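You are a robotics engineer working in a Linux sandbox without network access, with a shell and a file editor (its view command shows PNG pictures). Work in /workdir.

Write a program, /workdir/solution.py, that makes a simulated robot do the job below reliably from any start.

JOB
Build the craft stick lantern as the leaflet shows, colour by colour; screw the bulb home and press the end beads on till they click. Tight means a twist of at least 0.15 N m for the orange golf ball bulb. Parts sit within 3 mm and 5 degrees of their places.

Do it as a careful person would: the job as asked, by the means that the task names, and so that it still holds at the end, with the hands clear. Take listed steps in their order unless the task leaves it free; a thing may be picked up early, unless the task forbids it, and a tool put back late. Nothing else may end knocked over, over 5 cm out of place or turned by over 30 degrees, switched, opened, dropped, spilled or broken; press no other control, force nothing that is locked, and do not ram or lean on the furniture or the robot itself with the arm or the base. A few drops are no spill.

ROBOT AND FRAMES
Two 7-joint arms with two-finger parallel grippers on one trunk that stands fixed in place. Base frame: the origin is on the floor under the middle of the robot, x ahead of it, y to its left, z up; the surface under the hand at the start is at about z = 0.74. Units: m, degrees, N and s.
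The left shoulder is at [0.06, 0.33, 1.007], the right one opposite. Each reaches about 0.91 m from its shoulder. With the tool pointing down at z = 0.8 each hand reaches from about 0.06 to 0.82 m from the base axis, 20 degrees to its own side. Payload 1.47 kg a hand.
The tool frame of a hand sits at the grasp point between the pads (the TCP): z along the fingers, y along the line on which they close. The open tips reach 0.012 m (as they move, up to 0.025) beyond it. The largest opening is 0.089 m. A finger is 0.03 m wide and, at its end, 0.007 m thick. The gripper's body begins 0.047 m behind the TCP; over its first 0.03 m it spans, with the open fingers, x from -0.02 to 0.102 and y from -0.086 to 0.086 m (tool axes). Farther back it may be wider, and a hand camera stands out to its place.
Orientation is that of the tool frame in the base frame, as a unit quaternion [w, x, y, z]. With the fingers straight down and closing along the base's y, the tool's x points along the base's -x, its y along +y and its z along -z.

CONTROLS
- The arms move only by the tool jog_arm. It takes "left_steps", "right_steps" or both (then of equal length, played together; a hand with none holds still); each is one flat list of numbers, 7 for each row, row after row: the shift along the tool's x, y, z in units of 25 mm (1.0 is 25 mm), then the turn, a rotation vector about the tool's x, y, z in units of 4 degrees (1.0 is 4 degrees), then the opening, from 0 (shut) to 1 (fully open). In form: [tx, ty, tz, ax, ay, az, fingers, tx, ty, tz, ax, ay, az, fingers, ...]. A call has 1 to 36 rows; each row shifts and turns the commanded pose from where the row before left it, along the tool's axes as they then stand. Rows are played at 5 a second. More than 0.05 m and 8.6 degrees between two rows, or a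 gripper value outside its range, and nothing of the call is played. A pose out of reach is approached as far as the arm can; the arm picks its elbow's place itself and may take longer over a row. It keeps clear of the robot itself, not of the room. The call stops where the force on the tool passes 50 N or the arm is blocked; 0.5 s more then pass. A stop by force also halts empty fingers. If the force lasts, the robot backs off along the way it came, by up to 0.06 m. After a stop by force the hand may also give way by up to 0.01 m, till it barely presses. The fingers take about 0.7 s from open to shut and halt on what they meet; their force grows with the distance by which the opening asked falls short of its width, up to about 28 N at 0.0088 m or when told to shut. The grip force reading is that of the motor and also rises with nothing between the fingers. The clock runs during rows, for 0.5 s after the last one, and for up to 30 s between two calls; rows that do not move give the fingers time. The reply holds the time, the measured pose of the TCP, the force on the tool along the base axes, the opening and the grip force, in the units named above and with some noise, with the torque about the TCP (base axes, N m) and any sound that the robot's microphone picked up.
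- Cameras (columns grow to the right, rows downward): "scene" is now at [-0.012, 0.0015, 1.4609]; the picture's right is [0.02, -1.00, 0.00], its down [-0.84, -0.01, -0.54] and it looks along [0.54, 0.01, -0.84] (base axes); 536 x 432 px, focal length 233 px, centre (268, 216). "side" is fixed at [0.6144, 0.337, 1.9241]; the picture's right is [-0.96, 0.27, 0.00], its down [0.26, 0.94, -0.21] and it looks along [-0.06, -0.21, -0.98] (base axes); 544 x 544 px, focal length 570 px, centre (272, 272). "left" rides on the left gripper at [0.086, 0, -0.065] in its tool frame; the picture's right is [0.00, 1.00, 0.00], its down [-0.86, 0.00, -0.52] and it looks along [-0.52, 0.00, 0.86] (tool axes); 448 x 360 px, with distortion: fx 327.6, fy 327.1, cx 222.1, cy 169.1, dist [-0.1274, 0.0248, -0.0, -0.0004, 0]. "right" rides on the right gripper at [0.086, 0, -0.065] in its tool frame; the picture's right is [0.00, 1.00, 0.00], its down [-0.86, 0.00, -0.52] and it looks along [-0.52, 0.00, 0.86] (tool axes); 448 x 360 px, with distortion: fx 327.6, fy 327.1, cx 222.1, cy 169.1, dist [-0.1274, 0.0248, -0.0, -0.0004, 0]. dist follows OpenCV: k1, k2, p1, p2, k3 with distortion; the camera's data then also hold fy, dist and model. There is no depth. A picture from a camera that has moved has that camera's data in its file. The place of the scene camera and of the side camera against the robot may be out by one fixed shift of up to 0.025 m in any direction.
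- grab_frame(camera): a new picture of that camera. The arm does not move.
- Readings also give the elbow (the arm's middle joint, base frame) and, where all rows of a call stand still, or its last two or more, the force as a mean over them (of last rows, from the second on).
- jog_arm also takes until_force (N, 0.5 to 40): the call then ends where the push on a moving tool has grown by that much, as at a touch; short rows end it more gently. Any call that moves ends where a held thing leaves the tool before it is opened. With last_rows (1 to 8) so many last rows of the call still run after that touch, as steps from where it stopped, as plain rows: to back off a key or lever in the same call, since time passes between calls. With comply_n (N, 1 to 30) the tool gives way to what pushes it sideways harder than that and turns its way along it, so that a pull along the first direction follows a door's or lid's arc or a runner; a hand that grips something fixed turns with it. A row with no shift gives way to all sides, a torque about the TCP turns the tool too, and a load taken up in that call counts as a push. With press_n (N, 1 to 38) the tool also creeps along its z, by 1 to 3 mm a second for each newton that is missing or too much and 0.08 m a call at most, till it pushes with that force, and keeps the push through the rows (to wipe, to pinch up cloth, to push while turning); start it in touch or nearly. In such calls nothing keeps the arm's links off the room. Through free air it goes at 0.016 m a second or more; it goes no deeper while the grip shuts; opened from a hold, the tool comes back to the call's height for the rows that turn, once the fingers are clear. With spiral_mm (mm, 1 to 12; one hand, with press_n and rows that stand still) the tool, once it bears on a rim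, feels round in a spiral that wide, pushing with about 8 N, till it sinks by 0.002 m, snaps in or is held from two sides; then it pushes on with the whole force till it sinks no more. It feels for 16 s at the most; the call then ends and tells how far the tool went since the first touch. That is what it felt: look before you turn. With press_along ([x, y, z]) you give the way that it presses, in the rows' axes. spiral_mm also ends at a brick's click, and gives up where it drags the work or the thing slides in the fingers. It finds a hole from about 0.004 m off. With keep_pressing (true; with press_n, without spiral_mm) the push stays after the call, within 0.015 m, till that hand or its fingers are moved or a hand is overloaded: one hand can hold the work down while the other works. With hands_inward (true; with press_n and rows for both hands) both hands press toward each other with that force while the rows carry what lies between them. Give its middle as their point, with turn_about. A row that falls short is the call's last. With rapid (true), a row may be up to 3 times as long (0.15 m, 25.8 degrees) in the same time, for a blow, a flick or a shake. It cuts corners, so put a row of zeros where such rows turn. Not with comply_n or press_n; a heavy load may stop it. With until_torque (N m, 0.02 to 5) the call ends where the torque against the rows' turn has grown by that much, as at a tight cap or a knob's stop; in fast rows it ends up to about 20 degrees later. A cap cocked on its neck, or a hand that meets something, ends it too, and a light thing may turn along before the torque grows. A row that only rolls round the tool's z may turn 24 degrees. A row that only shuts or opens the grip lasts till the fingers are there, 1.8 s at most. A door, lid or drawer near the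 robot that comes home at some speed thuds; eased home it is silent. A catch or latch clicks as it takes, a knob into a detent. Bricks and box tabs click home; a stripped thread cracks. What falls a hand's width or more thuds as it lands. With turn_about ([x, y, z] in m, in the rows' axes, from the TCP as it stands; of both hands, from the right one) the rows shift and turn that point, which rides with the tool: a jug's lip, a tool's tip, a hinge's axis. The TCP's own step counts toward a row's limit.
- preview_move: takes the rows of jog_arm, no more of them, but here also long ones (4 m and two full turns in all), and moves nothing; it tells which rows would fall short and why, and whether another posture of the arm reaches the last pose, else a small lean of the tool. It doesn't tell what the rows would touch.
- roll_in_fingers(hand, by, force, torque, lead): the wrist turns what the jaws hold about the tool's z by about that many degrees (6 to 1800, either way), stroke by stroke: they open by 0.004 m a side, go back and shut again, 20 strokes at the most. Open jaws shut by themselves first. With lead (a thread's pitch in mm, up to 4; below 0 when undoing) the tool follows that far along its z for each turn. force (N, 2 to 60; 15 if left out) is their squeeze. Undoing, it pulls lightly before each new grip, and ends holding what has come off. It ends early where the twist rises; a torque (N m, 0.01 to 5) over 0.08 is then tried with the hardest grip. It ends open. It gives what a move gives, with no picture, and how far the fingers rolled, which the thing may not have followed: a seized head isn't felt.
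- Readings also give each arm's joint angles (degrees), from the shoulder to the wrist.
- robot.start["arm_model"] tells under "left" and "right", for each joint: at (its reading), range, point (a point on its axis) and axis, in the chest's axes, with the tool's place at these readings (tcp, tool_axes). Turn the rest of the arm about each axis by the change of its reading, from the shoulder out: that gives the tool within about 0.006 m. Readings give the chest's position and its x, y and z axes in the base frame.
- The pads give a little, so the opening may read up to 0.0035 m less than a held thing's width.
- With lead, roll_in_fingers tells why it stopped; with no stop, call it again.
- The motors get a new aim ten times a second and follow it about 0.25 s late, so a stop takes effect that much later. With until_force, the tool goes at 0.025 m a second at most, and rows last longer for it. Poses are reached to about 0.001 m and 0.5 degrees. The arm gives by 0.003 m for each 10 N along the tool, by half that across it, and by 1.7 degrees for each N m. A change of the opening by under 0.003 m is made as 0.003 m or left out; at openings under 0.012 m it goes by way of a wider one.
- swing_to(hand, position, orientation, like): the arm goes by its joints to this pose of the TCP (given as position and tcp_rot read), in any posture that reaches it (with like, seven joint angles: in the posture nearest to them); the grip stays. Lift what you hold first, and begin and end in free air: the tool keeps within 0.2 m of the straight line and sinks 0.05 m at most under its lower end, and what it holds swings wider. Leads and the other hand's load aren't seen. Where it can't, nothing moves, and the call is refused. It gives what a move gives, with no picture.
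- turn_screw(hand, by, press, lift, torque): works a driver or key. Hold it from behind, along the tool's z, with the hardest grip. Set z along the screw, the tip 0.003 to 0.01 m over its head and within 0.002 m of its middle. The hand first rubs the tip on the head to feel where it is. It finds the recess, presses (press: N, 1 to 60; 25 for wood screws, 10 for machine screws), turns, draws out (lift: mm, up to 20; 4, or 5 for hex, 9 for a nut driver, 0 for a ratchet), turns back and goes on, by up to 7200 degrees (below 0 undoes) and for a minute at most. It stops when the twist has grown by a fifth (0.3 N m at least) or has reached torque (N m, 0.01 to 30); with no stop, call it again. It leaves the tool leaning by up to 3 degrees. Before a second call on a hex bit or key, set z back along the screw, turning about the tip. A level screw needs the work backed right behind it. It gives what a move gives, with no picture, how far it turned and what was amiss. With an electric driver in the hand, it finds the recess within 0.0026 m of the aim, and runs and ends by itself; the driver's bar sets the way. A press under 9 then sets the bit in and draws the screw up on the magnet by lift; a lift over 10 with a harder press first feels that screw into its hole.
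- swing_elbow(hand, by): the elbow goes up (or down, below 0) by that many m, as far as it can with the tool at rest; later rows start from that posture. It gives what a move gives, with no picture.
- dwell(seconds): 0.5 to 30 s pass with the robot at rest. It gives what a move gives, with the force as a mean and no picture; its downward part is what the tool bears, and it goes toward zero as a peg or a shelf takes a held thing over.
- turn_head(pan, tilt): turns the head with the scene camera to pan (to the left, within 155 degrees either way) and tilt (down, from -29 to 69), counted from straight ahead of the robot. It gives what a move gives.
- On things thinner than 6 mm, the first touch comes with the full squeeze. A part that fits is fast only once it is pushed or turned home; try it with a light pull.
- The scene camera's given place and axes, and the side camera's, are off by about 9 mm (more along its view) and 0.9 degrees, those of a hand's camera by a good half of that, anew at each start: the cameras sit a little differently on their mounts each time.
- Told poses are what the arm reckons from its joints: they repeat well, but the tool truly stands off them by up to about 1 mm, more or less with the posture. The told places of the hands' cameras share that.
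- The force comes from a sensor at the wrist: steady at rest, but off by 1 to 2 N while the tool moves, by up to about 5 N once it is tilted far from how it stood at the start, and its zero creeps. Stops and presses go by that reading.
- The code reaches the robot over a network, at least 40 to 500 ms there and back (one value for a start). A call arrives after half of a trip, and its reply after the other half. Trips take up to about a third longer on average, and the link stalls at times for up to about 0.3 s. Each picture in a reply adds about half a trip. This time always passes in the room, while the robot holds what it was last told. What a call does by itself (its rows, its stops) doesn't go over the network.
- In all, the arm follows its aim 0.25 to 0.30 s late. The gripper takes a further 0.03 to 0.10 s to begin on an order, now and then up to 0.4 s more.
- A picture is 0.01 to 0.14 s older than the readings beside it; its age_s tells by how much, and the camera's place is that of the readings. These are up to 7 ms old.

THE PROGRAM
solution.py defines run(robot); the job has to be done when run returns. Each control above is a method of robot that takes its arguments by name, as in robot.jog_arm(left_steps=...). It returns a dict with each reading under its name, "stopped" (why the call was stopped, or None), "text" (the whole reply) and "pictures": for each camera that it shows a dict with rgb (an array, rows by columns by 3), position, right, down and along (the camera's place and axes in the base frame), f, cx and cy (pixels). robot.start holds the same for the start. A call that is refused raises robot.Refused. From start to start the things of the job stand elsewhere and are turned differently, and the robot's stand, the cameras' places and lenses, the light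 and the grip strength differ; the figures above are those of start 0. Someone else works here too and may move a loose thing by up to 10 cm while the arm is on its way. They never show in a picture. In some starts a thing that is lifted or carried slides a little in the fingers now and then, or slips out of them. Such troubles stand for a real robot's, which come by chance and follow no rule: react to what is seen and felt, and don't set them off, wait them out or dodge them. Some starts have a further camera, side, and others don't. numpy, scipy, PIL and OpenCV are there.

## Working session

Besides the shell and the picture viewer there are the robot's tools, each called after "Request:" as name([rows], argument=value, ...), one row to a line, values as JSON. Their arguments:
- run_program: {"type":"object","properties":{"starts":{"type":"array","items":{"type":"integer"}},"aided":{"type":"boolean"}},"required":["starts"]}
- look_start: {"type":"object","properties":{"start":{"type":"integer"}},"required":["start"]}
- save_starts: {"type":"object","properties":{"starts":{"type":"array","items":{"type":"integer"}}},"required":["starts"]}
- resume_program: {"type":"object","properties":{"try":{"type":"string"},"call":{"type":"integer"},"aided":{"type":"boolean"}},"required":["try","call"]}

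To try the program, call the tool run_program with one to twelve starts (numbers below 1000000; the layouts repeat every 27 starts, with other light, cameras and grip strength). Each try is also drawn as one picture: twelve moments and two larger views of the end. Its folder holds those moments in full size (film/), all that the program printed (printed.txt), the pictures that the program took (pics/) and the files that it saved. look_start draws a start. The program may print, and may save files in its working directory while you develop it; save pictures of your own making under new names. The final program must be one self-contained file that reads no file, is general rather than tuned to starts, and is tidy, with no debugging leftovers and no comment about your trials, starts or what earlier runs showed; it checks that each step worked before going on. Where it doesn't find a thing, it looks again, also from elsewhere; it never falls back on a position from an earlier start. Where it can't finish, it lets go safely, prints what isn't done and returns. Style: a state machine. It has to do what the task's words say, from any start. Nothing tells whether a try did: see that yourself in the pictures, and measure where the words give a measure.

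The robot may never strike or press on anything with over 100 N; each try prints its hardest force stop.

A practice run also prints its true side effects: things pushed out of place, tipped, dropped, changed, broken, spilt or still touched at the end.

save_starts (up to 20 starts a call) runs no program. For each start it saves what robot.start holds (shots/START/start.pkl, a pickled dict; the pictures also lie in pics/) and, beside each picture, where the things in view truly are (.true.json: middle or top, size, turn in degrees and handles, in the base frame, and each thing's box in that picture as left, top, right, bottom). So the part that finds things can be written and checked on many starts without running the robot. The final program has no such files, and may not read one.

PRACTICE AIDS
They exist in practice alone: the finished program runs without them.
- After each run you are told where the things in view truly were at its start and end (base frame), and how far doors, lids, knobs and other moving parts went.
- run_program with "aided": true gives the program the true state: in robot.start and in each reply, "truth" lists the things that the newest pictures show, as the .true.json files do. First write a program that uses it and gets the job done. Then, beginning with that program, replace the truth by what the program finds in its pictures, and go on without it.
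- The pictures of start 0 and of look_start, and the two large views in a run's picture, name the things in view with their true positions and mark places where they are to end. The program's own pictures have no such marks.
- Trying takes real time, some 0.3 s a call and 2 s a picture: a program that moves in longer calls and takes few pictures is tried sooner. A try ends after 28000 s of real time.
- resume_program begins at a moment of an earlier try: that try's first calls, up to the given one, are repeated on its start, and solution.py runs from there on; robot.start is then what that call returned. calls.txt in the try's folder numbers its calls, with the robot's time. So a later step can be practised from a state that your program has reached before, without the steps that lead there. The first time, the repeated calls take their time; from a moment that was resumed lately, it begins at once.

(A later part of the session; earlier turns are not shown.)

```bash
cd /workdir; wc -l src/*.py; cat dev/t96.py; cat dev/harness.py
```

```text
    82 src/a_geom.py
   219 src/b_arm.py
   133 src/c_models.py
   230 src/d_vision.py
   147 src/e_find.py
   278 src/f_kinds.py
   219 src/g_world.py
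   321 src/h_plan.py
   103 src/i_crew.py
   590 src/j_job.py
  2322 total
from rl import *
import time
ims=[]
for name,call,ns in(('026_start36',239,(226,230,234,239)),('026_start67',115,(103,107,111,115))):
    r=Run(name); job=r.job(call,'recover'); shots=[r.shot(n) for n in ns]
    t=time.time(); P=job.world.find_stray(shots,job.kind); print(name,round(time.time()-t,1),P and fmt(P.pose),P and P.middle)
    if P:
        print(report(job.kind.fit(shots,P.pose)))
        ims+=[overlay(s,[(P.kind.model,P.pose)],1) for s in shots]
        job.world.parts.append(P); c=job.any_grasp(P); print('grasp',round(c.cost,1),c.arm and c.arm.name,c.tool is not None and fmt(c.tool))
save(ims,4)


import pickle, time, zlib, os, functools, traceback
np.set_printoptions(precision=4, suppress=True, linewidth=170)
def fmt(T): return 'None' if T is None else f"{(T[:3,3]*1000).round(1)} ypr {Rotation.from_matrix(T[:3,:3]).as_euler('ZYX',degrees=True).round(1)}"
def report(f):
    if f.seen < 10: return 'unseen'
    names=np.array([p.colour for p in f.pieces])
    return f'sc {f.score:.2f} '+' '.join(f"{c}:{(names==c).sum()}/{f.good[names==c].mean():.2f}" for c in sorted(set(names)))
class Spy:
    def __init__(s, robot):
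        s._r = robot; s.start = robot.start; s.Refused = robot.Refused; s.n = 0; s.t = 0; s.log = open('trace.txt', 'w'); s.truth = robot.start.get('truth'); s.pics = {}
    def say(s, *a): print(*a, file=s.log, flush=True)
    def __getattr__(s, name):
        f = getattr(s._r, name)
        def g(**kw):
            s.n += 1
            try: r = f(**kw)
            except s._r.Refused as e:
                s.say(s.n, name, 'REFUSED', e); raise
            h = kw.get('hand') or ('left' if 'left_steps' in kw else 'right' if 'right_steps' in kw else None)
            opts = ' '.join(f"{k[:5]}={len(v) // 7 if k.endswith('steps') else v}" for k, v in kw.items() if k not in ('like', 'position', 'orientation', 'hand', 'press_along'))
            line = f'{s.n} {name[:5]} {opts}'
            if h and 'time_s' in r:
                s.t = r['time_s']; w,x,y,z = r[h+'_tcp_rot']; M = Rotation.from_quat([x,y,z,w]).as_matrix()
                line += f" t={s.t} {h[0]} p{r[h+'_position']} z{M[:,2].round(2)} F{r[h+'_contact_force']} T{r[h+'_wrist_torque']} g {r[h+'_finger_gap']} J{np.round(r[h+'_joint angles']).astype(int)}"
            if r.get('stopped'): line += ' STOP ' + str(r['stopped'])
            extra = [l for l in r['text'].split('\n') if not l.startswith(('time_s', 'left_', 'right_', 'chest', 'head', 'taken', 'left joints', 'right joints', 'stopped'))]
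            if extra: line += ' | ' + ' | '.join(extra)
            s.say(line)
            if 'truth' in r: s.truth = r['truth']
            return r
        return g
def snapshot(job):
    w = job.world; P = lambda p: None if p is None else (p.kind.name, p.pose)
    return dict(world=dict(table=w.table, leaflet=w.leaflet, base=w.base, surveyed=w.surveyed), built=[P(p) for p in w.built], parts=[P(p) for p in w.parts],
        votes=zlib.compress(w.votes.astype(np.float16).tobytes(), 1), steps=[(k.name, list(pl)) for k, pl in job.steps],
        arms=[dict({k: getattr(a, k) for k in ('aim', 'opening', 'mount_error', 'parked', 'clicked')}, reply={k: v for k, v in a.reply.items() if k not in ('pictures', 'truth')}, held=P(a.held), grasp=a.grasp and tuple(a.grasp)) for a in job.crew.arms],
        arm=job.arm and job.arm.name, part=P(job.part), index=w.parts.index(job.part) if job.part in w.parts else None, job=dict(place=job.place, tries=job.tries, failed=list(job.failed)))
def restore(job, d):
    K = {k.name: k for k in KINDS}; P = lambda p: None if p is None else Part(K[p[0]], p[1]); w = job.world
    vars(w).update(d['world']); w.built = [P(p) for p in d['built']]; w.parts = [P(p) for p in d['parts']]
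    w.votes = np.frombuffer(zlib.decompress(d['votes']), np.float16).reshape(w.votes.shape).astype(np.float32)
    job.steps = [(K[k], pl) for k, pl in d['steps']]; vars(job).update(d['job'])
    for a, e in zip(job.crew.arms, d['arms']):
        vars(a).update(e); a.held = P(e['held']); a.grasp = e['grasp'] and Grasp(*(e['grasp'] + (0.004,))[:5])
        if a.name == d['arm']: job.arm = a
    job.part = P(d['part']) if d['index'] is None else w.parts[d['index']]
STATES = 'survey choose search inspect pick make_room clear_away drag route set_down lay_aside hand_over mount find_lantern check push_down screw press_bead done recover stop'.split()
def torture(spy):
    what, n = TORTURE; left = [n]; rng = np.random.default_rng(int(abs(spy.start['right_position'][0] * 1e4 + spy.start['pictures']['scene']['position'][0] * 1e6)) + n)
    survey, choose, mount = Job.survey, Job.choose, Job.mount; last = [None]
    def survey2(job):
        nxt = survey(job); w = what if isinstance(what, str) else what[rng.integers(len(what))]
        odd = [p for p in job.world.parts if isinstance(p.kind, Slat) and p.pose[2, 2] < 0.9]
        if w == 'slat': job.steps = [(odd[0].kind if odd else list(SLATS.values())[rng.integers(3)], job.steps[1][1][:1])]
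        else: job.steps = [s for s in job.steps if s[0].name == w]
        print('torture', job.kind.name)
        return nxt
    def choose2(job):
        parts = [p for p in job.world.parts if job.steps and p.kind is job.kind]
        if not parts: return choose(job)
        job.in_the_way = False
        job.part = min(parts, key=lambda p: p.pose[2, 2] if last[0] is None else norm(p.middle - last[0]))
        return job.inspect
    def mount2(job):
        if not left[0]: return mount(job) if isinstance(job.kind, Slat) else job.stop
        left[0] -= 1; arm = job.arm; t = Terrain(job.world); b = job.world.base[:3, 3]
        for _ in range(500):
            p = np.array([rng.uniform(0.42, 0.74), b[1] + rng.uniform(-0.33, 0.38), rng.uniform(0.82, 0.87)])
            T = hand_down(p, rng.uniform(0, 360), rng.uniform(0, 35), rng.uniform(-50, 50))
            if (norm((p - b)[:2]) > 0.19 or NEAR) and t.sunk(apply(T, job.crew.cloud(arm)), 0.025) < -0.02 and strain(t, arm, [0], T[None])[0] < 2: break
        job.crew.travel(arm, T); job.part = arm.held.moved(arm.tool); last[0] = job.part.middle
        job.crew.let_go(arm, 0.07); job.tries = 0; job.failed = []; job.routes = None
        print(f'[{spy.n}] drop', last[0].round(2))
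        return job.recover
    pick = Job.pick; drags = [2]
    def pick2(job):
        if drags[0] and isinstance(job.kind, Slat) and job.part.pose[2, 2] > 0.95:
            drags[0] -= 1; print(f'[{spy.n}] forced drag'); return job.drag
        return pick(job)
    for name, f in (('pick', pick2), ('survey', survey2), ('choose', choose2), ('mount', mount2)): f.__name__ = name; setattr(Job, name, f)
def run(robot):
    spy = Spy(robot); snaps = []; shots = {}
    if RESUME:
        old = pickle.load(open(RESUME[0], 'rb')); spy.start = dict(old['start']); spy.n = RESUME[1]
    def wrap_state(name):
        f = getattr(Job, name)
        @functools.wraps(f)
        def g(job):
            snaps.append((spy.n, name, snapshot(job)))
            spy.say('==', name, job.steps[0][0].name if job.steps else '', 'call', spy.n, 't', spy.t, 'tries', job.tries)
            t0 = time.process_time()
            try: nxt = f(job)
            except Trouble as e: spy.say('!!', name, e); raise
            if name == 'survey': spy.say('  base', fmt(job.world.base), [fmt(a.mount_error) for a in job.crew.arms], [(p.kind.name[:3], round(float(p.pose[2, 2]), 1)) for p in job.world.parts if p.pose[2, 2] < 0.9], len(job.world.parts))
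            if name == 'inspect': spy.say('  part', fmt(job.part.pose), 'axis', job.part.pose[:3, 2].round(2))
            if name == 'route': spy.say('  choice', round(job.choice.cost, 1), fmt(job.choice.tool))
            if name in ("set_down", "clear_away", "drag", "hand_over", "search", 'lay_aside', 'find_lantern', 'push_down') and VERBOSE: print(f'[{spy.n}] {name}', job.kind.name)
            if name == 'done' and STOP_AFTER and len(job.world.built) >= STOP_AFTER: return None
            return nxt
        setattr(Job, name, g)
    if TORTURE: torture(spy)
    for name in STATES: wrap_state(name)
    def after(cls, name, tell):
        f = getattr(cls, name)
        def g(*a, **k):
            r = f(*a, **k); tell(r, *a); return r
        setattr(cls, name, g)
    after(Crew, 'look', lambda r, c, arm: shots.__setitem__(spy.n, (arm.name, arm.tool[:3, 3], arm.gap, spy.truth)))
    after(Crew, 'look_in_hand', lambda r, c, arm: spy.say('  held', fmt(arm.held.pose), 'world', fmt(r.tool @ arm.held.pose), 'rel', fmt(inv(c.world.base) @ r.tool @ arm.held.pose)))
    after(World, 'fit_base', lambda r, w, *a: spy.say('  base', r and fmt(r.pose), r and report(r)))
    after(World, 'fit_mounted', lambda r, w, sh, k, place: spy.say('  seat', r is not None and fmt(inv(place) @ r)))
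    after(Routes, 'pick', lambda c, r, part, *a: spy.say('  pickplan', part.middle.round(3), round(c.cost, 1), c.arm and c.arm.name, c.grasp and c.grasp.exact, c.tool is not None and c.tool[:3, 2].round(2)))
    after(Job, 'try_twist', lambda r, *a: spy.say('  twist', r))
    job = Job(spy)
    if RESUME:
        n, name, d = [s for s in old['snaps'] if s[0] == RESUME[1] and s[1] == RESUME[2]][0]
        restore(job, d); job.survey = getattr(job, name)
    try: job.run()
    except Exception:
        spy.say(traceback.format_exc()); print(traceback.format_exc()[-700:])
    finally:
        pickle.dump(dict(snaps=snaps, shots=shots, start={k: v for k, v in spy.start.items() if k != 'pictures'}), open('snaps.pkl', 'wb'))
        print('calls', spy.n, 'time', spy.t, 'built', len(job.world.built))
```

```bash
cd /workdir; cat src/g_world.py
```

```text
# ---------------------------------------------------------------- what is where

WALLS = (0.56, 0.63)   # the hands keep within this, ahead of the lantern and to its left
ORIGIN, GRID = np.array([0.1, -0.8]), (550, 800)
CELLS = ORIGIN + CELL * np.moveaxis(np.indices(GRID), 0, -1)
KINDS = (*SLATS.values(), FRAME, BULB, BEAD)


def disc(radius):
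    size = 2 * int(round(radius / CELL)) + 1
    return cv2.getStructuringElement(cv2.MORPH_ELLIPSE, (size, size))


def heights(pieces):
    """A map of the pieces' tops."""
    tops = np.zeros(GRID, np.float32)
    for piece in sorted(pieces, key=lambda piece: piece.points[:, 2].max()):
        outline = cv2.convexHull(np.round((piece.points[:, 1::-1] - ORIGIN[::-1]) / CELL * 16).astype(np.int32))
        cv2.fillConvexPoly(tops, outline, float(piece.points[:, 2].max()), shift=4)
    return tops


class World:
    """All that the pictures have told: the ground, the leaflet, the loose parts and the lantern."""

    def __init__(self):
        self.table = TABLE
        self.leaflet = None
        self.base = None
        self.built = []           # in the base's axes
        self.parts = []
        self.surveyed = False
        self.votes = np.zeros((3, *GRID), np.float32)    # bare table, board, something else

    def lantern(self):
        """The lantern as built so far, in the base's axes."""
        pieces = [piece for part in self.built for piece in part.pieces(0.2)
                  if piece.colour not in ("hole", "metal", "black")]
        stacked = [max([PLATE_TOP] + [piece.points[:, 2].max() for piece in pieces if piece.spans(corner)])
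                   for corner in CORNERS]
        return base_model(stacked) + pieces

    def lantern_in_place(self):
        return [] if self.base is None else [piece.placed(self.base) for piece in self.lantern()]

    def best_base(self, shots, guesses, slack, reaches):
        """The lantern fitted from the best of the guesses, or None if it shows at none."""
        model, slack = self.lantern(), (slack, slack, 0.001, 0.1, 0.1, 600 * slack)
        levels = [pose((*T[:2, 3], self.table)) @ turn("z", heading(T[:3, 0])) for T in guesses]
        fits = [Fit(shots, model, T, slack, reaches) for T in levels]
        fits = [fit for fit in fits if fit.support > (0.45 if fit.share("post", 1) > 0.5 else 0.7)]
        return max(fits, key=lambda fit: fit.score, default=None)

    def fit_base(self, shots):
        """The lantern fitted about where it was, or None."""
        nudges = [T for side in (1, -1) for T in (shift(0.004 * side), shift(0, 0.004 * side), turn("z", 2.5 * side))]
        for guesses in ([self.base], [self.base] + [self.base @ nudge for nudge in nudges]):
            fit = self.best_base(shots, guesses, 0.003, (6, 4, 3, 2.5, 2))
            if fit and fit.support > 0.7:
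                break
        return fit

    def fit_mounted(self, shots, kind, place):
        """The pose (in the base's axes) of a part at its place or higher on its posts, or None."""
        above = [piece for piece in self.lantern_in_place() if piece.colour in ("post", "orange")]
        shots = shots if kind.round else [shot.without(above, 3) for shot in shots]
        slack = (0.003, 0.003, 0.004, 5, 5, 1) if kind is BULB else (0.001, 0.001, 0.004, 2, 3, 1)
        fit = Fit(shots, kind.model, self.base @ place, slack)
        if fit.share(kind.colour) < 0.75:
            tilts = (0,) if kind.round else (0, -6, 6)
            guesses = [place @ shift(z=z) @ turn("y", tilt) for tilt in tilts
                       for z in np.arange(0, kind.mouth - place[2, 3] - 0.002, 0.006)]
            fit = max((Fit(shots, kind.model, self.base @ T, slack) for T in guesses), key=lambda fit: fit.score)
        seat = inv(self.base) @ fit.pose
        return seat if fit.share(kind.colour) > 0.55 and norm((seat - place)[:2, 3]) < 0.005 else None

    def find_base(self, shot):
        """Looks for the lantern anywhere in a picture."""
        guesses = plate_spots(shot, self.table)
        if self.built:
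            globe = self.table + self.built[0].middle[2]
            guesses += [pose(point) @ turn("z", yaw) for point in round_blobs(shot, "bright orange", 0.0225, globe)
                        for yaw in range(0, 90, 9)]
        if self.base is not None:
            turns = [wrap(heading(T[:3, 0]) - heading(self.base[:3, 0]), 90) for T in guesses]
            guesses = [self.base] + [pose(T[:3, 3], self.base[:3, :3]) @ turn("z", a) for T, a in zip(guesses, turns)]
        fits = [self.best_base([shot], [T], 0.008, (10, 7, 5, 3, 2.5, 2)) for T in guesses]
        return max((fit for fit in fits if fit and fit.seen > 150), key=lambda fit: fit.score, default=None)

    def find_stray(self, shots, kind):
        """A part that has fallen on the lantern, by where its colour shows from most sides; or None."""
        known = [piece for piece in self.lantern_in_place() + self.loose_pieces() if piece.colour == kind.colour]
        shots = [shot.without(known) for shot in shots]
        room = apply(self.base, np.moveaxis(np.mgrid[-40:40, -40:40, :60], 0, -1).reshape(80, -1, 3) * 0.004)
        votes = sum(shot.shows(room) * (2 * sample(shot.colours[kind.colour], shot.project(room)) - 1) for shot in shots)
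        filled = votes.reshape(80, 80, -1) > 1.5
        labels = (ndimage.label(ndimage.binary_dilation(filled, iterations=3))[0] * filled).ravel()
        sizes = np.bincount(labels)[1:]
        clouds = [room.reshape(-1, 3)[labels == k + 1] for k in np.argsort(-sizes)[:3] if sizes[k] > 15]
        fits = [kind.fit(shots, kind.fit(shots, T).pose) for cloud in clouds for T in kind.fillings(cloud)]
        fit = max(filter(kind.believes, fits), key=kind.merit, default=None)
        return fit and Part(kind, fit.pose)

    def behind_leaflet(self, points):
        sheet, width, _ = self.leaflet
        foot = frame_from(sheet[:3, 3], UP, sheet[:3, 0])
        local = apply(inv(foot), points)
        return np.where(np.abs(local[..., 0]) < width / 2, local[..., 1], -1)

    def observe(self, shot):
        """Brings the loose parts and the ground up to date with a picture."""
        shot = shot.without(self.lantern_in_place(), 9)
        for part in list(self.parts):
            if shot.shows(apply(part.pose, part.kind.hull)).mean() > 0.8:
                fit = part.kind.fit([shot], part.pose)
                if part.pose[2, 2] < 0.9 or not part.kind.believes(fit):
                    fit = part.identify([shot], self.table)
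                if part.kind.believes(fit):
                    part.pose = fit.pose
                else:
                    self.parts.remove(part)
        for kind in KINDS:
            if sum(part.kind is kind for part in self.built) < kind.count:
                for fit in kind.find(shot.without(self.loose_pieces()), self.table):
                    self.add(Part(kind, fit.pose))
        self.paint(shot.without(self.loose_pieces()))
        self.votes[2][cv2.dilate(heights(self.loose_pieces()), disc(0.005)) > 0] = 0

    def next_to(self, part):
        """The loose parts that leave no room for a finger beside this one, the worst first."""
        around = cv2.dilate(heights(part.pieces()), disc(0.016)) > 0
        cells = {other: np.sum(around & (heights(other.pieces()) > 0)) for other in self.parts if other is not part}
        return sorted(filter(cells.get, cells), key=cells.get, reverse=True)

    def accounts_for(self, kind):
        return sum(part.kind is kind for part in self.built + self.parts) >= kind.count

    def loose_pieces(self, but=None):
        return [piece for part in self.parts if part is not but for piece in part.pieces()]

    def add(self, part):
        same = any(other.kind is part.kind and norm(other.middle - part.middle) < 0.012 for other in self.parts)
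        printed = self.leaflet and self.behind_leaflet(part.middle) > 0.005
        if not same and not printed and -0.01 < part.middle[2] - self.table < 0.09:
            self.parts.append(part)

    def paint(self, shot):
        low, high = (np.clip((shot.eye[:2] + d - ORIGIN) / CELL, 0, GRID).astype(int) for d in (-0.36, 0.36))
        box = np.s_[low[0]:high[0], low[1]:high[1]]
        points = np.dstack([CELLS[box], np.full(CELLS[box].shape[:2], self.table + BOARD)])
        seen, pixels = shot.shows(points), shot.project(points)
        weight = seen * (shot.eye[2] - self.table) ** 2 / norm(points - shot.eye) ** 4
        colours = shot.colours
        for votes, image in zip(self.votes, (colours["grey"], colours["board"],
                                             colours["coloured"] * (1 - colours["board"]))):
            votes[box] = votes[box] * (1 - 0.3 * seen) + weight * sample(image.astype(np.float32), pixels)


class Terrain:
    """The world as a map of heights."""

    def __init__(self, world):
        self.table = world.table
        votes = np.stack([cv2.blur(layer, (3, 3)) for layer in world.votes])
        self.seen = votes.sum(0) > 0.5
        other = self.seen & (votes.argmax(0) == 2)
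        self.other = cv2.morphologyEx(other.astype(np.uint8), cv2.MORPH_OPEN, disc(0.002)) > 0
        nearest = ndimage.distance_transform_edt(~self.seen | other, return_distances=False, return_indices=True)
        board = (votes[1] > votes[0])[tuple(nearest)].astype(np.uint8)
        self.board = cv2.morphologyEx(board, cv2.MORPH_OPEN, disc(0.012)) > 0
        self.floor = (self.table + BOARD * self.board).astype(np.float32)
        self.height = np.maximum(self.floor, heights(world.loose_pieces() + world.lantern_in_place()))
        if not world.surveyed:
            self.height[:] = self.table + POST_TOP + np.clip(CELLS[..., 0] - 0.8, 0, 0.15)
        if world.base is not None:
            self.height[np.any(CELLS - world.base[:2, 3] > WALLS, -1)] = 2.0
        if world.leaflet:
            sheet, _, top = world.leaflet
            depth = world.behind_leaflet(np.dstack([CELLS, self.floor]))
            slope = np.minimum(depth / norm(sheet[:2, 1]), top) * sheet[2, 1]
            self.height = np.maximum(self.height, self.table + slope.astype(np.float32))
        self.doubt = cv2.dilate(self.other.astype(np.float32), disc(0.004)) * (self.table + 0.045)
        self.maps = {}

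    def grown(self, margin):
        """The heights with everything wider by the margin; wide margins take in the things of unknown shape."""
        if margin not in self.maps:
            surface = np.maximum(self.height, self.doubt) if margin > 0.02 else self.height
            self.maps[margin] = cv2.dilate(surface, disc(margin))
        return self.maps[margin]

    @staticmethod
    def under(surface, points):
        """How far under a map's surface the points are."""
        cells = np.clip(np.rint((points[..., :2] - ORIGIN.astype(np.float32)) / CELL).astype(np.int32), 0,
                        np.array(GRID, np.int32) - 1)
        return surface[cells[..., 0], cells[..., 1]] - points[..., 2]

    def sunk(self, points, margin):
        """How far each cloud of points has to rise to be clear of things that are wider by the margin."""
        return self.under(self.grown(margin), points).max(-1)

    def benches(self, radius, lantern, shoulders):
        """Free and level places round the lantern to put a part down, within easy reach."""
        edge = cv2.morphologyEx(self.board.astype(np.uint8), cv2.MORPH_GRADIENT, disc(0.002)) > 0
        room = ndimage.distance_transform_edt(self.seen & ~self.other & ~edge & (self.height <= self.floor)) * CELL
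        near_work = np.all(np.abs(CELLS - lantern[:2]) < (0.16, 0.33), -1)
        off = [np.abs(norm(CELLS - shoulder[:2]) - 0.56) for shoulder in shoulders]
        spots = []
        for awkward in off + off + [np.maximum(*off)]:
            merit = np.where(near_work & (room > radius), np.minimum(room, 0.11) - 0.5 * awkward, -np.inf)
            for spot in spots:
                merit[norm(CELLS - spot[:2]) < 0.07] = -np.inf
            cell = np.unravel_index(merit.argmax(), GRID)
            if np.isfinite(merit[cell]):
                spots.append(np.append(CELLS[cell], self.floor[cell]))
        return spots
```

```bash
cd /workdir; cat src/j_job.py | head -420
```

```text
# ---------------------------------------------------------------- the job

LAYERS = ("green", "yellow", "red", "green", "yellow", "red")
BULB_SET_IN, BULB_HOME = 0.0625, 0.056    # the height of its tip over the base's foot
THREAD_LEAD = 3.6
TIGHT = 0.15
HARDEST_PUSH = 43
SIDEWAYS_GIVE = 0.0003    # m for each newton
CRAMPED = 60           # a route that costs more is not worth a try
TRIES = 24             # for each part


def leaflet_steps():
    """(kind, places in the base's axes), in the leaflet's order."""
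    steps = [(BULB, [shift(z=BULB_SET_IN)])]
    for k, colour in enumerate(LAYERS):
        across = turn("z", 0 if k % 2 else 90)
        steps.append((SLATS[colour], [across @ shift(0, y, PLATE_TOP + k * LAYER) for y in (-PITCH, PITCH)]))
    top = PLATE_TOP + len(LAYERS) * LAYER
    return steps + [(FRAME, [shift(z=top)]), (BEAD, [shift(x, y, top + 0.017) for x, y in CORNERS])]


def view_pose(target, distance, yaw, pitch):
    """The pose of a hand whose camera looks at the target from that distance."""
    T = hand_down((0, 0, 0), yaw, pitch)
    return pose(np.array(target) - apply(T @ MOUNT, (0, 0, distance))) @ T


class Job:
    """A state machine: each state is a method that does its work and returns the next state."""

    def __init__(self, robot):
        self.world = World()
        self.crew = Crew(robot, self.world)
        self.steps = leaflet_steps()
        self.shots = []           # the pictures that the present state relies on
        self.routes = self.part = self.arm = self.choice = None
        self.place = None         # where a part is being mounted, in the base's axes
        self.in_the_way = False   # whether the part is only to be laid aside
        self.tries = 0
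        self.failed = []          # grasps that came to nothing

    def run(self):
        state = self.survey
        while state:
            self.crew.whim = 2 * min(self.tries, 5)
            try:
                state = state()
            except Trouble as trouble:
                print(f"{state.__name__}: {trouble}")
                self.tries += 1
                state = None if state == self.stop else self.recover
            if self.tries > TRIES and state:
                state = self.stop

    @property
    def kind(self):
        return self.steps[0][0]

    # ------------------------------------------------------------ getting to know the table

    def survey(self):
        """Finds the base, the leaflet and the parts, and how each hand's camera sits."""
        world, crew = self.world, self.crew
        for arm in sorted(crew.arms, key=lambda arm: arm.side * arm.aim[1, 3]):
            crew.park(arm)
        overview = self.sight_base()
        x, y = world.base[:2, 3]
        shots = self.survey_side(crew.right)
        overview.remount(crew.right.mount_error)
        for back, apart_by in ((0.5, 0.03), (0.56, 0.04), (0.46, 0.02)):
            targets = [(0.9, y - 0.28 + side * apart_by, world.table + 0.11) for side in (1, -1)]
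            pair = [crew.look_from(crew.right, view_pose(target, back, 0, 70)) for target in targets]
            world.leaflet = find_leaflet(pair, world.table)
            if world.leaflet:
                break
        centre = np.array([x, y, world.table + 0.1])
        close = [crew.look_at(centre, 0.27)]
        close.append(crew.look_at(centre, 0.27, close))
        rough = world.find_base(close[0])
        fit = rough and Fit(close, base_model(), rough.pose, (0.004, 0.004, 0.01, 0.1, 0.1, 2))
        if not fit or fit.share("post") < 0.5:
            raise Trouble("the base does not show from close by")
        world.base, world.table = fit.pose, fit.pose[2, 3]
        shots += [overview, crew.look_from(crew.right, view_pose((0.79, y + 0.03, world.table), 0.42, 25, 42))]
        for shot in shots + close + self.survey_side(crew.left):
            world.observe(shot)
        world.surveyed = True
        self.orient_lantern()
        return self.choose

    def sight_base(self):
        for x, y in ((0.53, 0), (0.53, -0.2), (0.53, 0.2), (0.7, 0), (0.4, 0)):
            shot = self.crew.look_from(self.crew.right, view_pose((x, y, self.world.table), 0.47, 25, 28))
            guesses = plate_spots(shot, self.world.table)
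            fits = [Fit([shot], base_model(), T, (0.01, 0.01, 0.01, 1, 1, 4), (10, 7, 5, 3, 2)) for T in guesses]
            for fit in fits:
                if fit.support > 0.5 and fit.seen > 150:
                    self.world.base = fit.pose
                    return shot
        raise Trouble("the base is nowhere to be seen")

    def survey_side(self, arm):
        """Pictures of the slats on one side from several directions; they also calibrate that hand's camera."""
        table = self.world.table
        target = self.world.base[:3, 3] + (0.08, 0.3 * arm.side, 0.01)
        views = [(0, -0.12, 0.42, 0, 31), (-0.02, 0, 0.46, 0, 31), (0, 0.12, 0.42, 0, 31), (0.06, 0, 0.34, 0, 45),
                 (0, 0, 0.3, 90, 0), (0, 0, 0.3, -90, 0), (0, 0, 0.32, -45, 15), (0, 0, 0.32, 45, 15),
                 (-0.05, 0, 0.3, 0, 5)]
        shots = []
        for ahead, outward, distance, yaw, pitch in views:
            tool = view_pose(target + (ahead, outward * arm.side, 0), distance, yaw, pitch)
            if np.isfinite(arm.kin.solve([tool])[1][0]):
                shots.append(self.crew.look_from(arm, tool))
                if len(shots) >= 6 and self.calibrate(arm, shots) and self.calibrate(arm, shots):
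                    return shots
        raise Trouble(f"too few slats show to calibrate the {arm.name} camera")

    def calibrate(self, arm, shots):
        """Improves what is known of the camera's mount; False if the pictures don't tell enough."""
        error = solve_mount([(shot, fit.pose) for shot, kind in product(shots, SLATS.values())
                             for fit in kind.find(shot, self.world.table) if fit.share("hole") > 0.6])
        if error is None:
            return False
        arm.mount_error = error
        for shot in shots:
            shot.remount(error)
        return True

    def orient_lantern(self):
        """The base looks the same from four sides: take the one from which the frame goes on best."""
        def cost(base):
            routes = Routes(self.world, self.crew.arms, *self.steps[-2], base)
            frames = [part for part in self.world.parts if part.kind is FRAME]
            return routes.pick(frames[0]).cost if frames else 0

        self.world.base = min((self.world.base, self.world.base @ turn("z", 90)), key=cost)

    # ------------------------------------------------------------ fetching a part

    def plan(self):
        self.routes = self.routes or Routes(self.world, self.crew.arms, *self.steps[0])
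        self.routes.terrain = Terrain(self.world)
        return self.routes

    def choose(self):
        """Takes on the handiest part for the present step."""
        if not self.steps:
            return self.stop
        self.in_the_way = False
        parts = [part for part in self.world.parts if part.kind is self.kind]
        if not parts:
            return self.search
        routes = self.plan()
        self.part = min(parts, key=lambda part: routes.pick(part, self.failed).cost) if parts[1:] else parts[0]
        return self.inspect

    def search(self):
        """Looks over the table, from where the part was last known outward, and then again from elsewhere."""
        world = self.world
        spots = [np.array([x, world.base[1, 3] + y, world.table])
                 for x in (0.36, 0.58, 0.8) for y in (-0.5, -0.25, 0, 0.25, 0.45)]
        last = np.append(self.part.middle[:2], world.table) if self.part else world.base[:3, 3]
        spots = [last] + sorted(spots, key=lambda spot: norm(spot - last))
        seen = [[] for _ in spots]
        for n, (distance, (spot, earlier)) in enumerate(product((0.36, 0.3, 0.3), zip(spots, seen))):
            try:
                earlier.append(self.crew.look_at(spot, distance, earlier))
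            except OutOfReach:
                continue
            world.observe(earlier[-1])
            loose = sum(part.kind is self.kind for part in world.parts)
            if loose and (n > 2 or world.accounts_for(self.kind)):
                return self.choose
        print(f"No {self.kind.name} is to be found.")
        return self.stop

    def inspect(self):
        """Close looks from several sides tell just how the part lies."""
        world, part, self.shots = self.world, self.part, []
        while len(self.shots) < (3 if part.kind.round or part.pose[2, 2] < 0.9 else 2):
            try:
                shot = self.crew.look_at(part.middle, 0.19 + 0.4 * part.kind.size, self.shots)
            except OutOfReach:
                world.parts.remove(part)
                self.tries += 3
                raise
            world.observe(shot)
            if part not in world.parts:
                self.tries += 0.5
                return self.choose
            self.shots.append(shot.without(world.lantern_in_place()))
        fit = part.identify(self.shots, world.table)
        if not part.kind.believes(fit):
            world.parts.remove(part)
            raise Trouble(f"the pictures of the {part.kind.name} do not agree")
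        part.pose = fit.pose
        for other in world.next_to(part):
            fit = other.kind.fit(self.shots, other.pose)
            other.pose = fit.pose if other.kind.believes(fit) else other.pose
        return self.clear_away if self.in_the_way else self.pick

    def confirm(self, arm):
        """Makes sure that the part lies where it did; the new picture then adds to its pose."""
        part, kind = self.part, self.part.kind
        shot = self.crew.look(arm).without(self.world.loose_pieces(but=part))
        fit = kind.fit([shot], part.pose)
        moved = apply(fit.pose, kind.anchor) - part.middle
        sideways = norm(np.cross(moved, unit(part.middle - shot.eye)))
        if max(fit.share(kind.colour, 1), fit.support) < 0.4 or fit.share("hole", 1) < 0.3 or sideways > 0.004:
            raise Trouble(f"the {kind.name} is not where it was")
        self.shots.append(shot)
        part.pose = kind.fit(self.shots, part.pose).pose

    def pick(self):
        """Takes the part so that it can go on its way to its place."""
        choice = self.plan().pick(self.part, self.failed)
        if choice.cost + 15 * len(self.failed) > CRAMPED:
            return self.make_room
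        self.take(choice)
        self.crew.look_in_hand(self.arm)
        return self.route

    def make_room(self):
        """The part lies in a tight spot: it, or one next to it, has to go elsewhere."""
        self.tries += 1
        self.in_the_way = True
        if self.any_grasp(self.part).cost + 8 * len(self.failed) < CRAMPED:
            return self.clear_away
        for part in self.world.next_to(self.part):
            if self.any_grasp(part).cost < CRAMPED:
                self.part = part
                return self.inspect
        return self.drag

    def any_grasp(self, part):
        return Routes(self.world, self.crew.arms, part.kind, []).pick(part, self.failed)

    def clear_away(self):
        """Takes the part anyhow, to lay it aside."""
        choice = self.any_grasp(self.part)
        if choice.cost > CRAMPED:
            return self.drag
        self.take(choice)
        self.failed = []
        return self.lay_aside

    def drag(self):
        """Shut fingers bear on a slat and draw it out from between its neighbours."""
        crew, world = self.crew, self.world
        self.tries += 1
        slats = [part for part in [self.part, *world.next_to(self.part)]
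                 if isinstance(part.kind, Slat) and part.pose[2, 2] > 0.95]
        arm, (first, last) = dragging_poses(Terrain(world), crew.arms, slats)
        self.arm = arm
        arm.grip(0)
        crew.travel(arm, lifted(first, 0.03))
        if not arm.move(lifted(first, -0.005), step=0.004, until_force=3):
            arm.move(last @ inv(first) @ arm.aim, step=0.004, press_n=5, press_along=arm.downward)
        crew.rise(arm)
        self.failed = []
        return self.choose

    def take(self, choice):
        crew, part, kind = self.crew, self.part, self.part.kind
        arm, planned, meant = choice.arm, part.middle, choice.tool @ inv(choice.grasp.tool)
        spare = choice.grasp.spare - (apply(meant, kind.anchor) - planned)[2]
        self.arm, arm.grasp = arm, choice.grasp
        crew.travel(arm, lifted(choice.tool, HOVER))
        arm.grip(choice.opening)
        self.confirm(arm)
        tool = pose(part.middle - planned) @ choice.tool
        self.failed.append(choice.tool)
        arm.go(lifted(tool, HOVER - 0.012))
        if not arm.move(tool, step=0.005, until_force=4):
            if apart(arm.aim, tool)[0] > spare + 0.0005:
                raise Trouble(f"the fingers meet something beside the {kind.name}")
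            arm.go(lifted(arm.aim, 0.0015))
        self.confirm(arm)
        crew.close_on(arm, Part(kind, min(kind.twins(part.pose, 3), key=lambda T: apart(T, meant)[1])))
        self.failed.pop()
        self.world.parts.remove(part)
        crew.rise(arm)

    def route(self):
        """Decides what the hand does with the part that it holds."""
        arm, routes = self.arm, self.plan()
        grasp = arm.grasp._replace(tool=inv(arm.held.pose))
        self.choice = routes.onward(arm, grasp, routes.mount(arm, grasp))
        return getattr(self, self.choice.state) if np.isfinite(self.choice.cost) else self.lay_aside

    def set_down(self):
        """Puts the part down in a way from which it can be taken better."""
        crew, arm, choice = self.crew, self.arm, self.choice
        crew.travel(arm, lifted(choice.tool, HOVER - 0.01))
        arm.move(choice.tool, step=0.004, until_force=3)
        self.part = Part(arm.held.kind, choice.goal)
        self.world.parts.append(self.part)
        crew.let_go(arm, choice.opening)
        crew.rise(arm)
        self.tries += 1
        return self.inspect

    def lay_aside(self):
        """Puts down what a hand holds, however it hangs there."""
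        crew, arm, world = self.crew, self.arm, self.world
        terrain, kind = Terrain(world), arm.held.kind
        spots = terrain.benches(min(kind.size / 2 + 0.03, 0.09), world.base[:3, 3], [arm.kin.shoulder] * 2)
        spots = spots or [np.append(self.part.middle[:2], world.table)]
        fingers, hull = hand_points(round(arm.grasp.width, 3))[0], apply(arm.held.pose, kind.hull)
        tools, cost = [], []
        for spot, yaw, pitch in product(spots, range(0, 360, 30), range(-10, 41, 10)):
            T = hand_down((0, 0, 0), yaw, pitch)
            middle, lowest = apply(T, arm.held.middle), apply(T, fingers)[:, 2].min()
            tools.append(pose(spot - (*middle[:2], lowest - 0.002)) @ T)
            cost.append(100 * (middle[2] - apply(T, hull)[:, 2].min()))
        tools, cost, rise = np.array(tools), np.array(cost), 0.03 + kind.size / 2
        cost += crowding(terrain, tools, arm.grasp.width + 0.02)[0]
        cost = strain(terrain, arm, cost, tools, lifted(tools, rise))
        tool = cheapest([cost], [arm], tools)[1]
        crew.travel(arm, lifted(tool, rise))
        arm.move(tool, step=0.005, until_force=3)
        self.part = arm.held.moved(arm.tool)
        crew.let_go(arm, arm.grasp.width + 0.02)
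        crew.rise(arm)
        self.tries += 1
        return self.search

    def hand_over(self):
        """The other hand takes the slat from its top."""
        crew, giver, choice = self.crew, self.arm, self.choice
        taker, kind = choice.arm, giver.held.kind
        in_part = inv(choice.goal) @ choice.tool
        crew.travel(giver, choice.goal @ inv(giver.held.pose))
        crew.look_in_hand(giver)
        slat, shots = giver.tool @ giver.held.pose, []
        taker.grip(choice.opening)
        crew.travel(taker, slat @ in_part @ shift(z=-DRAW_BACK), alone=False)
        for back in (0.06, 0.03):
            taker.go(slat @ in_part @ shift(z=-back), step=0.015)
            shots.append(crew.look(taker))
            fit = Fit(shots, kind.model, slat, kind.slack, (14, 9, 5, 3, 2))
            if fit.share(kind.colour) < 0.45:
                raise Trouble(f"the {taker.name} hand does not see the {kind.name}")
            slat = fit.pose
        taker.go(slat @ in_part, step=0.004, until_force=4)
        taker.grasp = choice.grasp
        crew.close_on(taker, Part(kind, slat))
        self.arm = taker
        crew.let_go(giver, giver.grasp.width + 0.014)
        giver.go(giver.aim @ shift(z=-DRAW_BACK), step=0.015)
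        crew.park(giver)
        crew.look_in_hand(taker)
        return self.route

    # ------------------------------------------------------------ building

    def mount(self):
        """Brings the held part over its place, measures both, and feels it down."""
        crew, world, arm, goal = self.crew, self.world, self.arm, self.choice.goal
        kind = arm.held.kind
        entry = kind.mouth - goal[2, 3]

        def tool(height):
            return lifted(world.base @ goal @ inv(arm.held.pose), height)

        lowest = max(0, (self.choice.tool - tool(0))[2, 3])
        middle = pose(world.base[:3, :3] @ (goal[:3, 3] * (-1, -1, 0))) @ tool(entry + 0.025)
        middle = lifted(middle, max(0, Terrain(world).sunk(apply(middle, crew.cloud(arm)), 0.025) + 0.02))
        shots = []
        for stop in [middle] * bool(np.isfinite(arm.kin.solve([middle])[1][0])) + [None]:
            crew.travel(arm, tool(entry + 0.014) if stop is None else stop)
            shots.append(crew.look_in_hand(arm))
            fit = world.fit_base(shots)
            if fit is None:
                return self.find_lantern
            world.base = fit.pose
        self.place = goal
        arm.go(tool(entry + 0.005), step=0.005, rest=1)
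        self.feel_down(arm, entry - lowest)
        crew.let_go(arm, self.choice.opening)
        crew.rise(arm, max(HOVER, entry - lowest + 0.03))
        return self.check

    def feel_down(self, arm, deepest):
        """Lowers the held part to a depth beyond the mouth of its place; if it catches there, feels round for it."""
        kind = arm.held.kind
        started = min(kind.engage, 0.012)

        def lower(depth, step):
            distance = depth - self.depth()
            return distance < 0.001 or arm.move(lifted(arm.aim, -distance), step=step, until_force=kind.push)

        arm.clicked = False
        lower(started + 0.002, 0.002)
        self.crew.look_in_hand(arm)
        if self.depth() < started - 0.002:
            arm.move(rest=3, press_n=5, spiral_mm=3, press_along=arm.downward)
            self.crew.look_in_hand(arm)
        if self.depth() > started - 0.002:
            lower(deepest, 0.005)
        if not kind.engage - 0.003 < self.depth() < self.depth(self.place) + 0.005:
            raise Trouble(f"the {kind.name} did not go on")

    def depth(self, T=None):
        """How far the held part (or one at T in the base's axes) is beyond the mouth of its place, at the least."""
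        T = inv(self.world.base) @ self.arm.tool @ self.arm.held.pose if T is None else T
        return self.kind.mouth - apply(T, self.kind.joints)[:, 2].max()

    def find_lantern(self):
        """The lantern is not where it was: looks for it from high up."""
        world, shots = self.world, []
        self.tries += 1
        for _ in range(4):
            shots.append(self.crew.look_at(world.base[:3, 3] + 0.08 * UP, 0.4, shots))
            fit = world.find_base(shots[-1])
            if fit:
                world.base, self.routes = fit.pose, None
```

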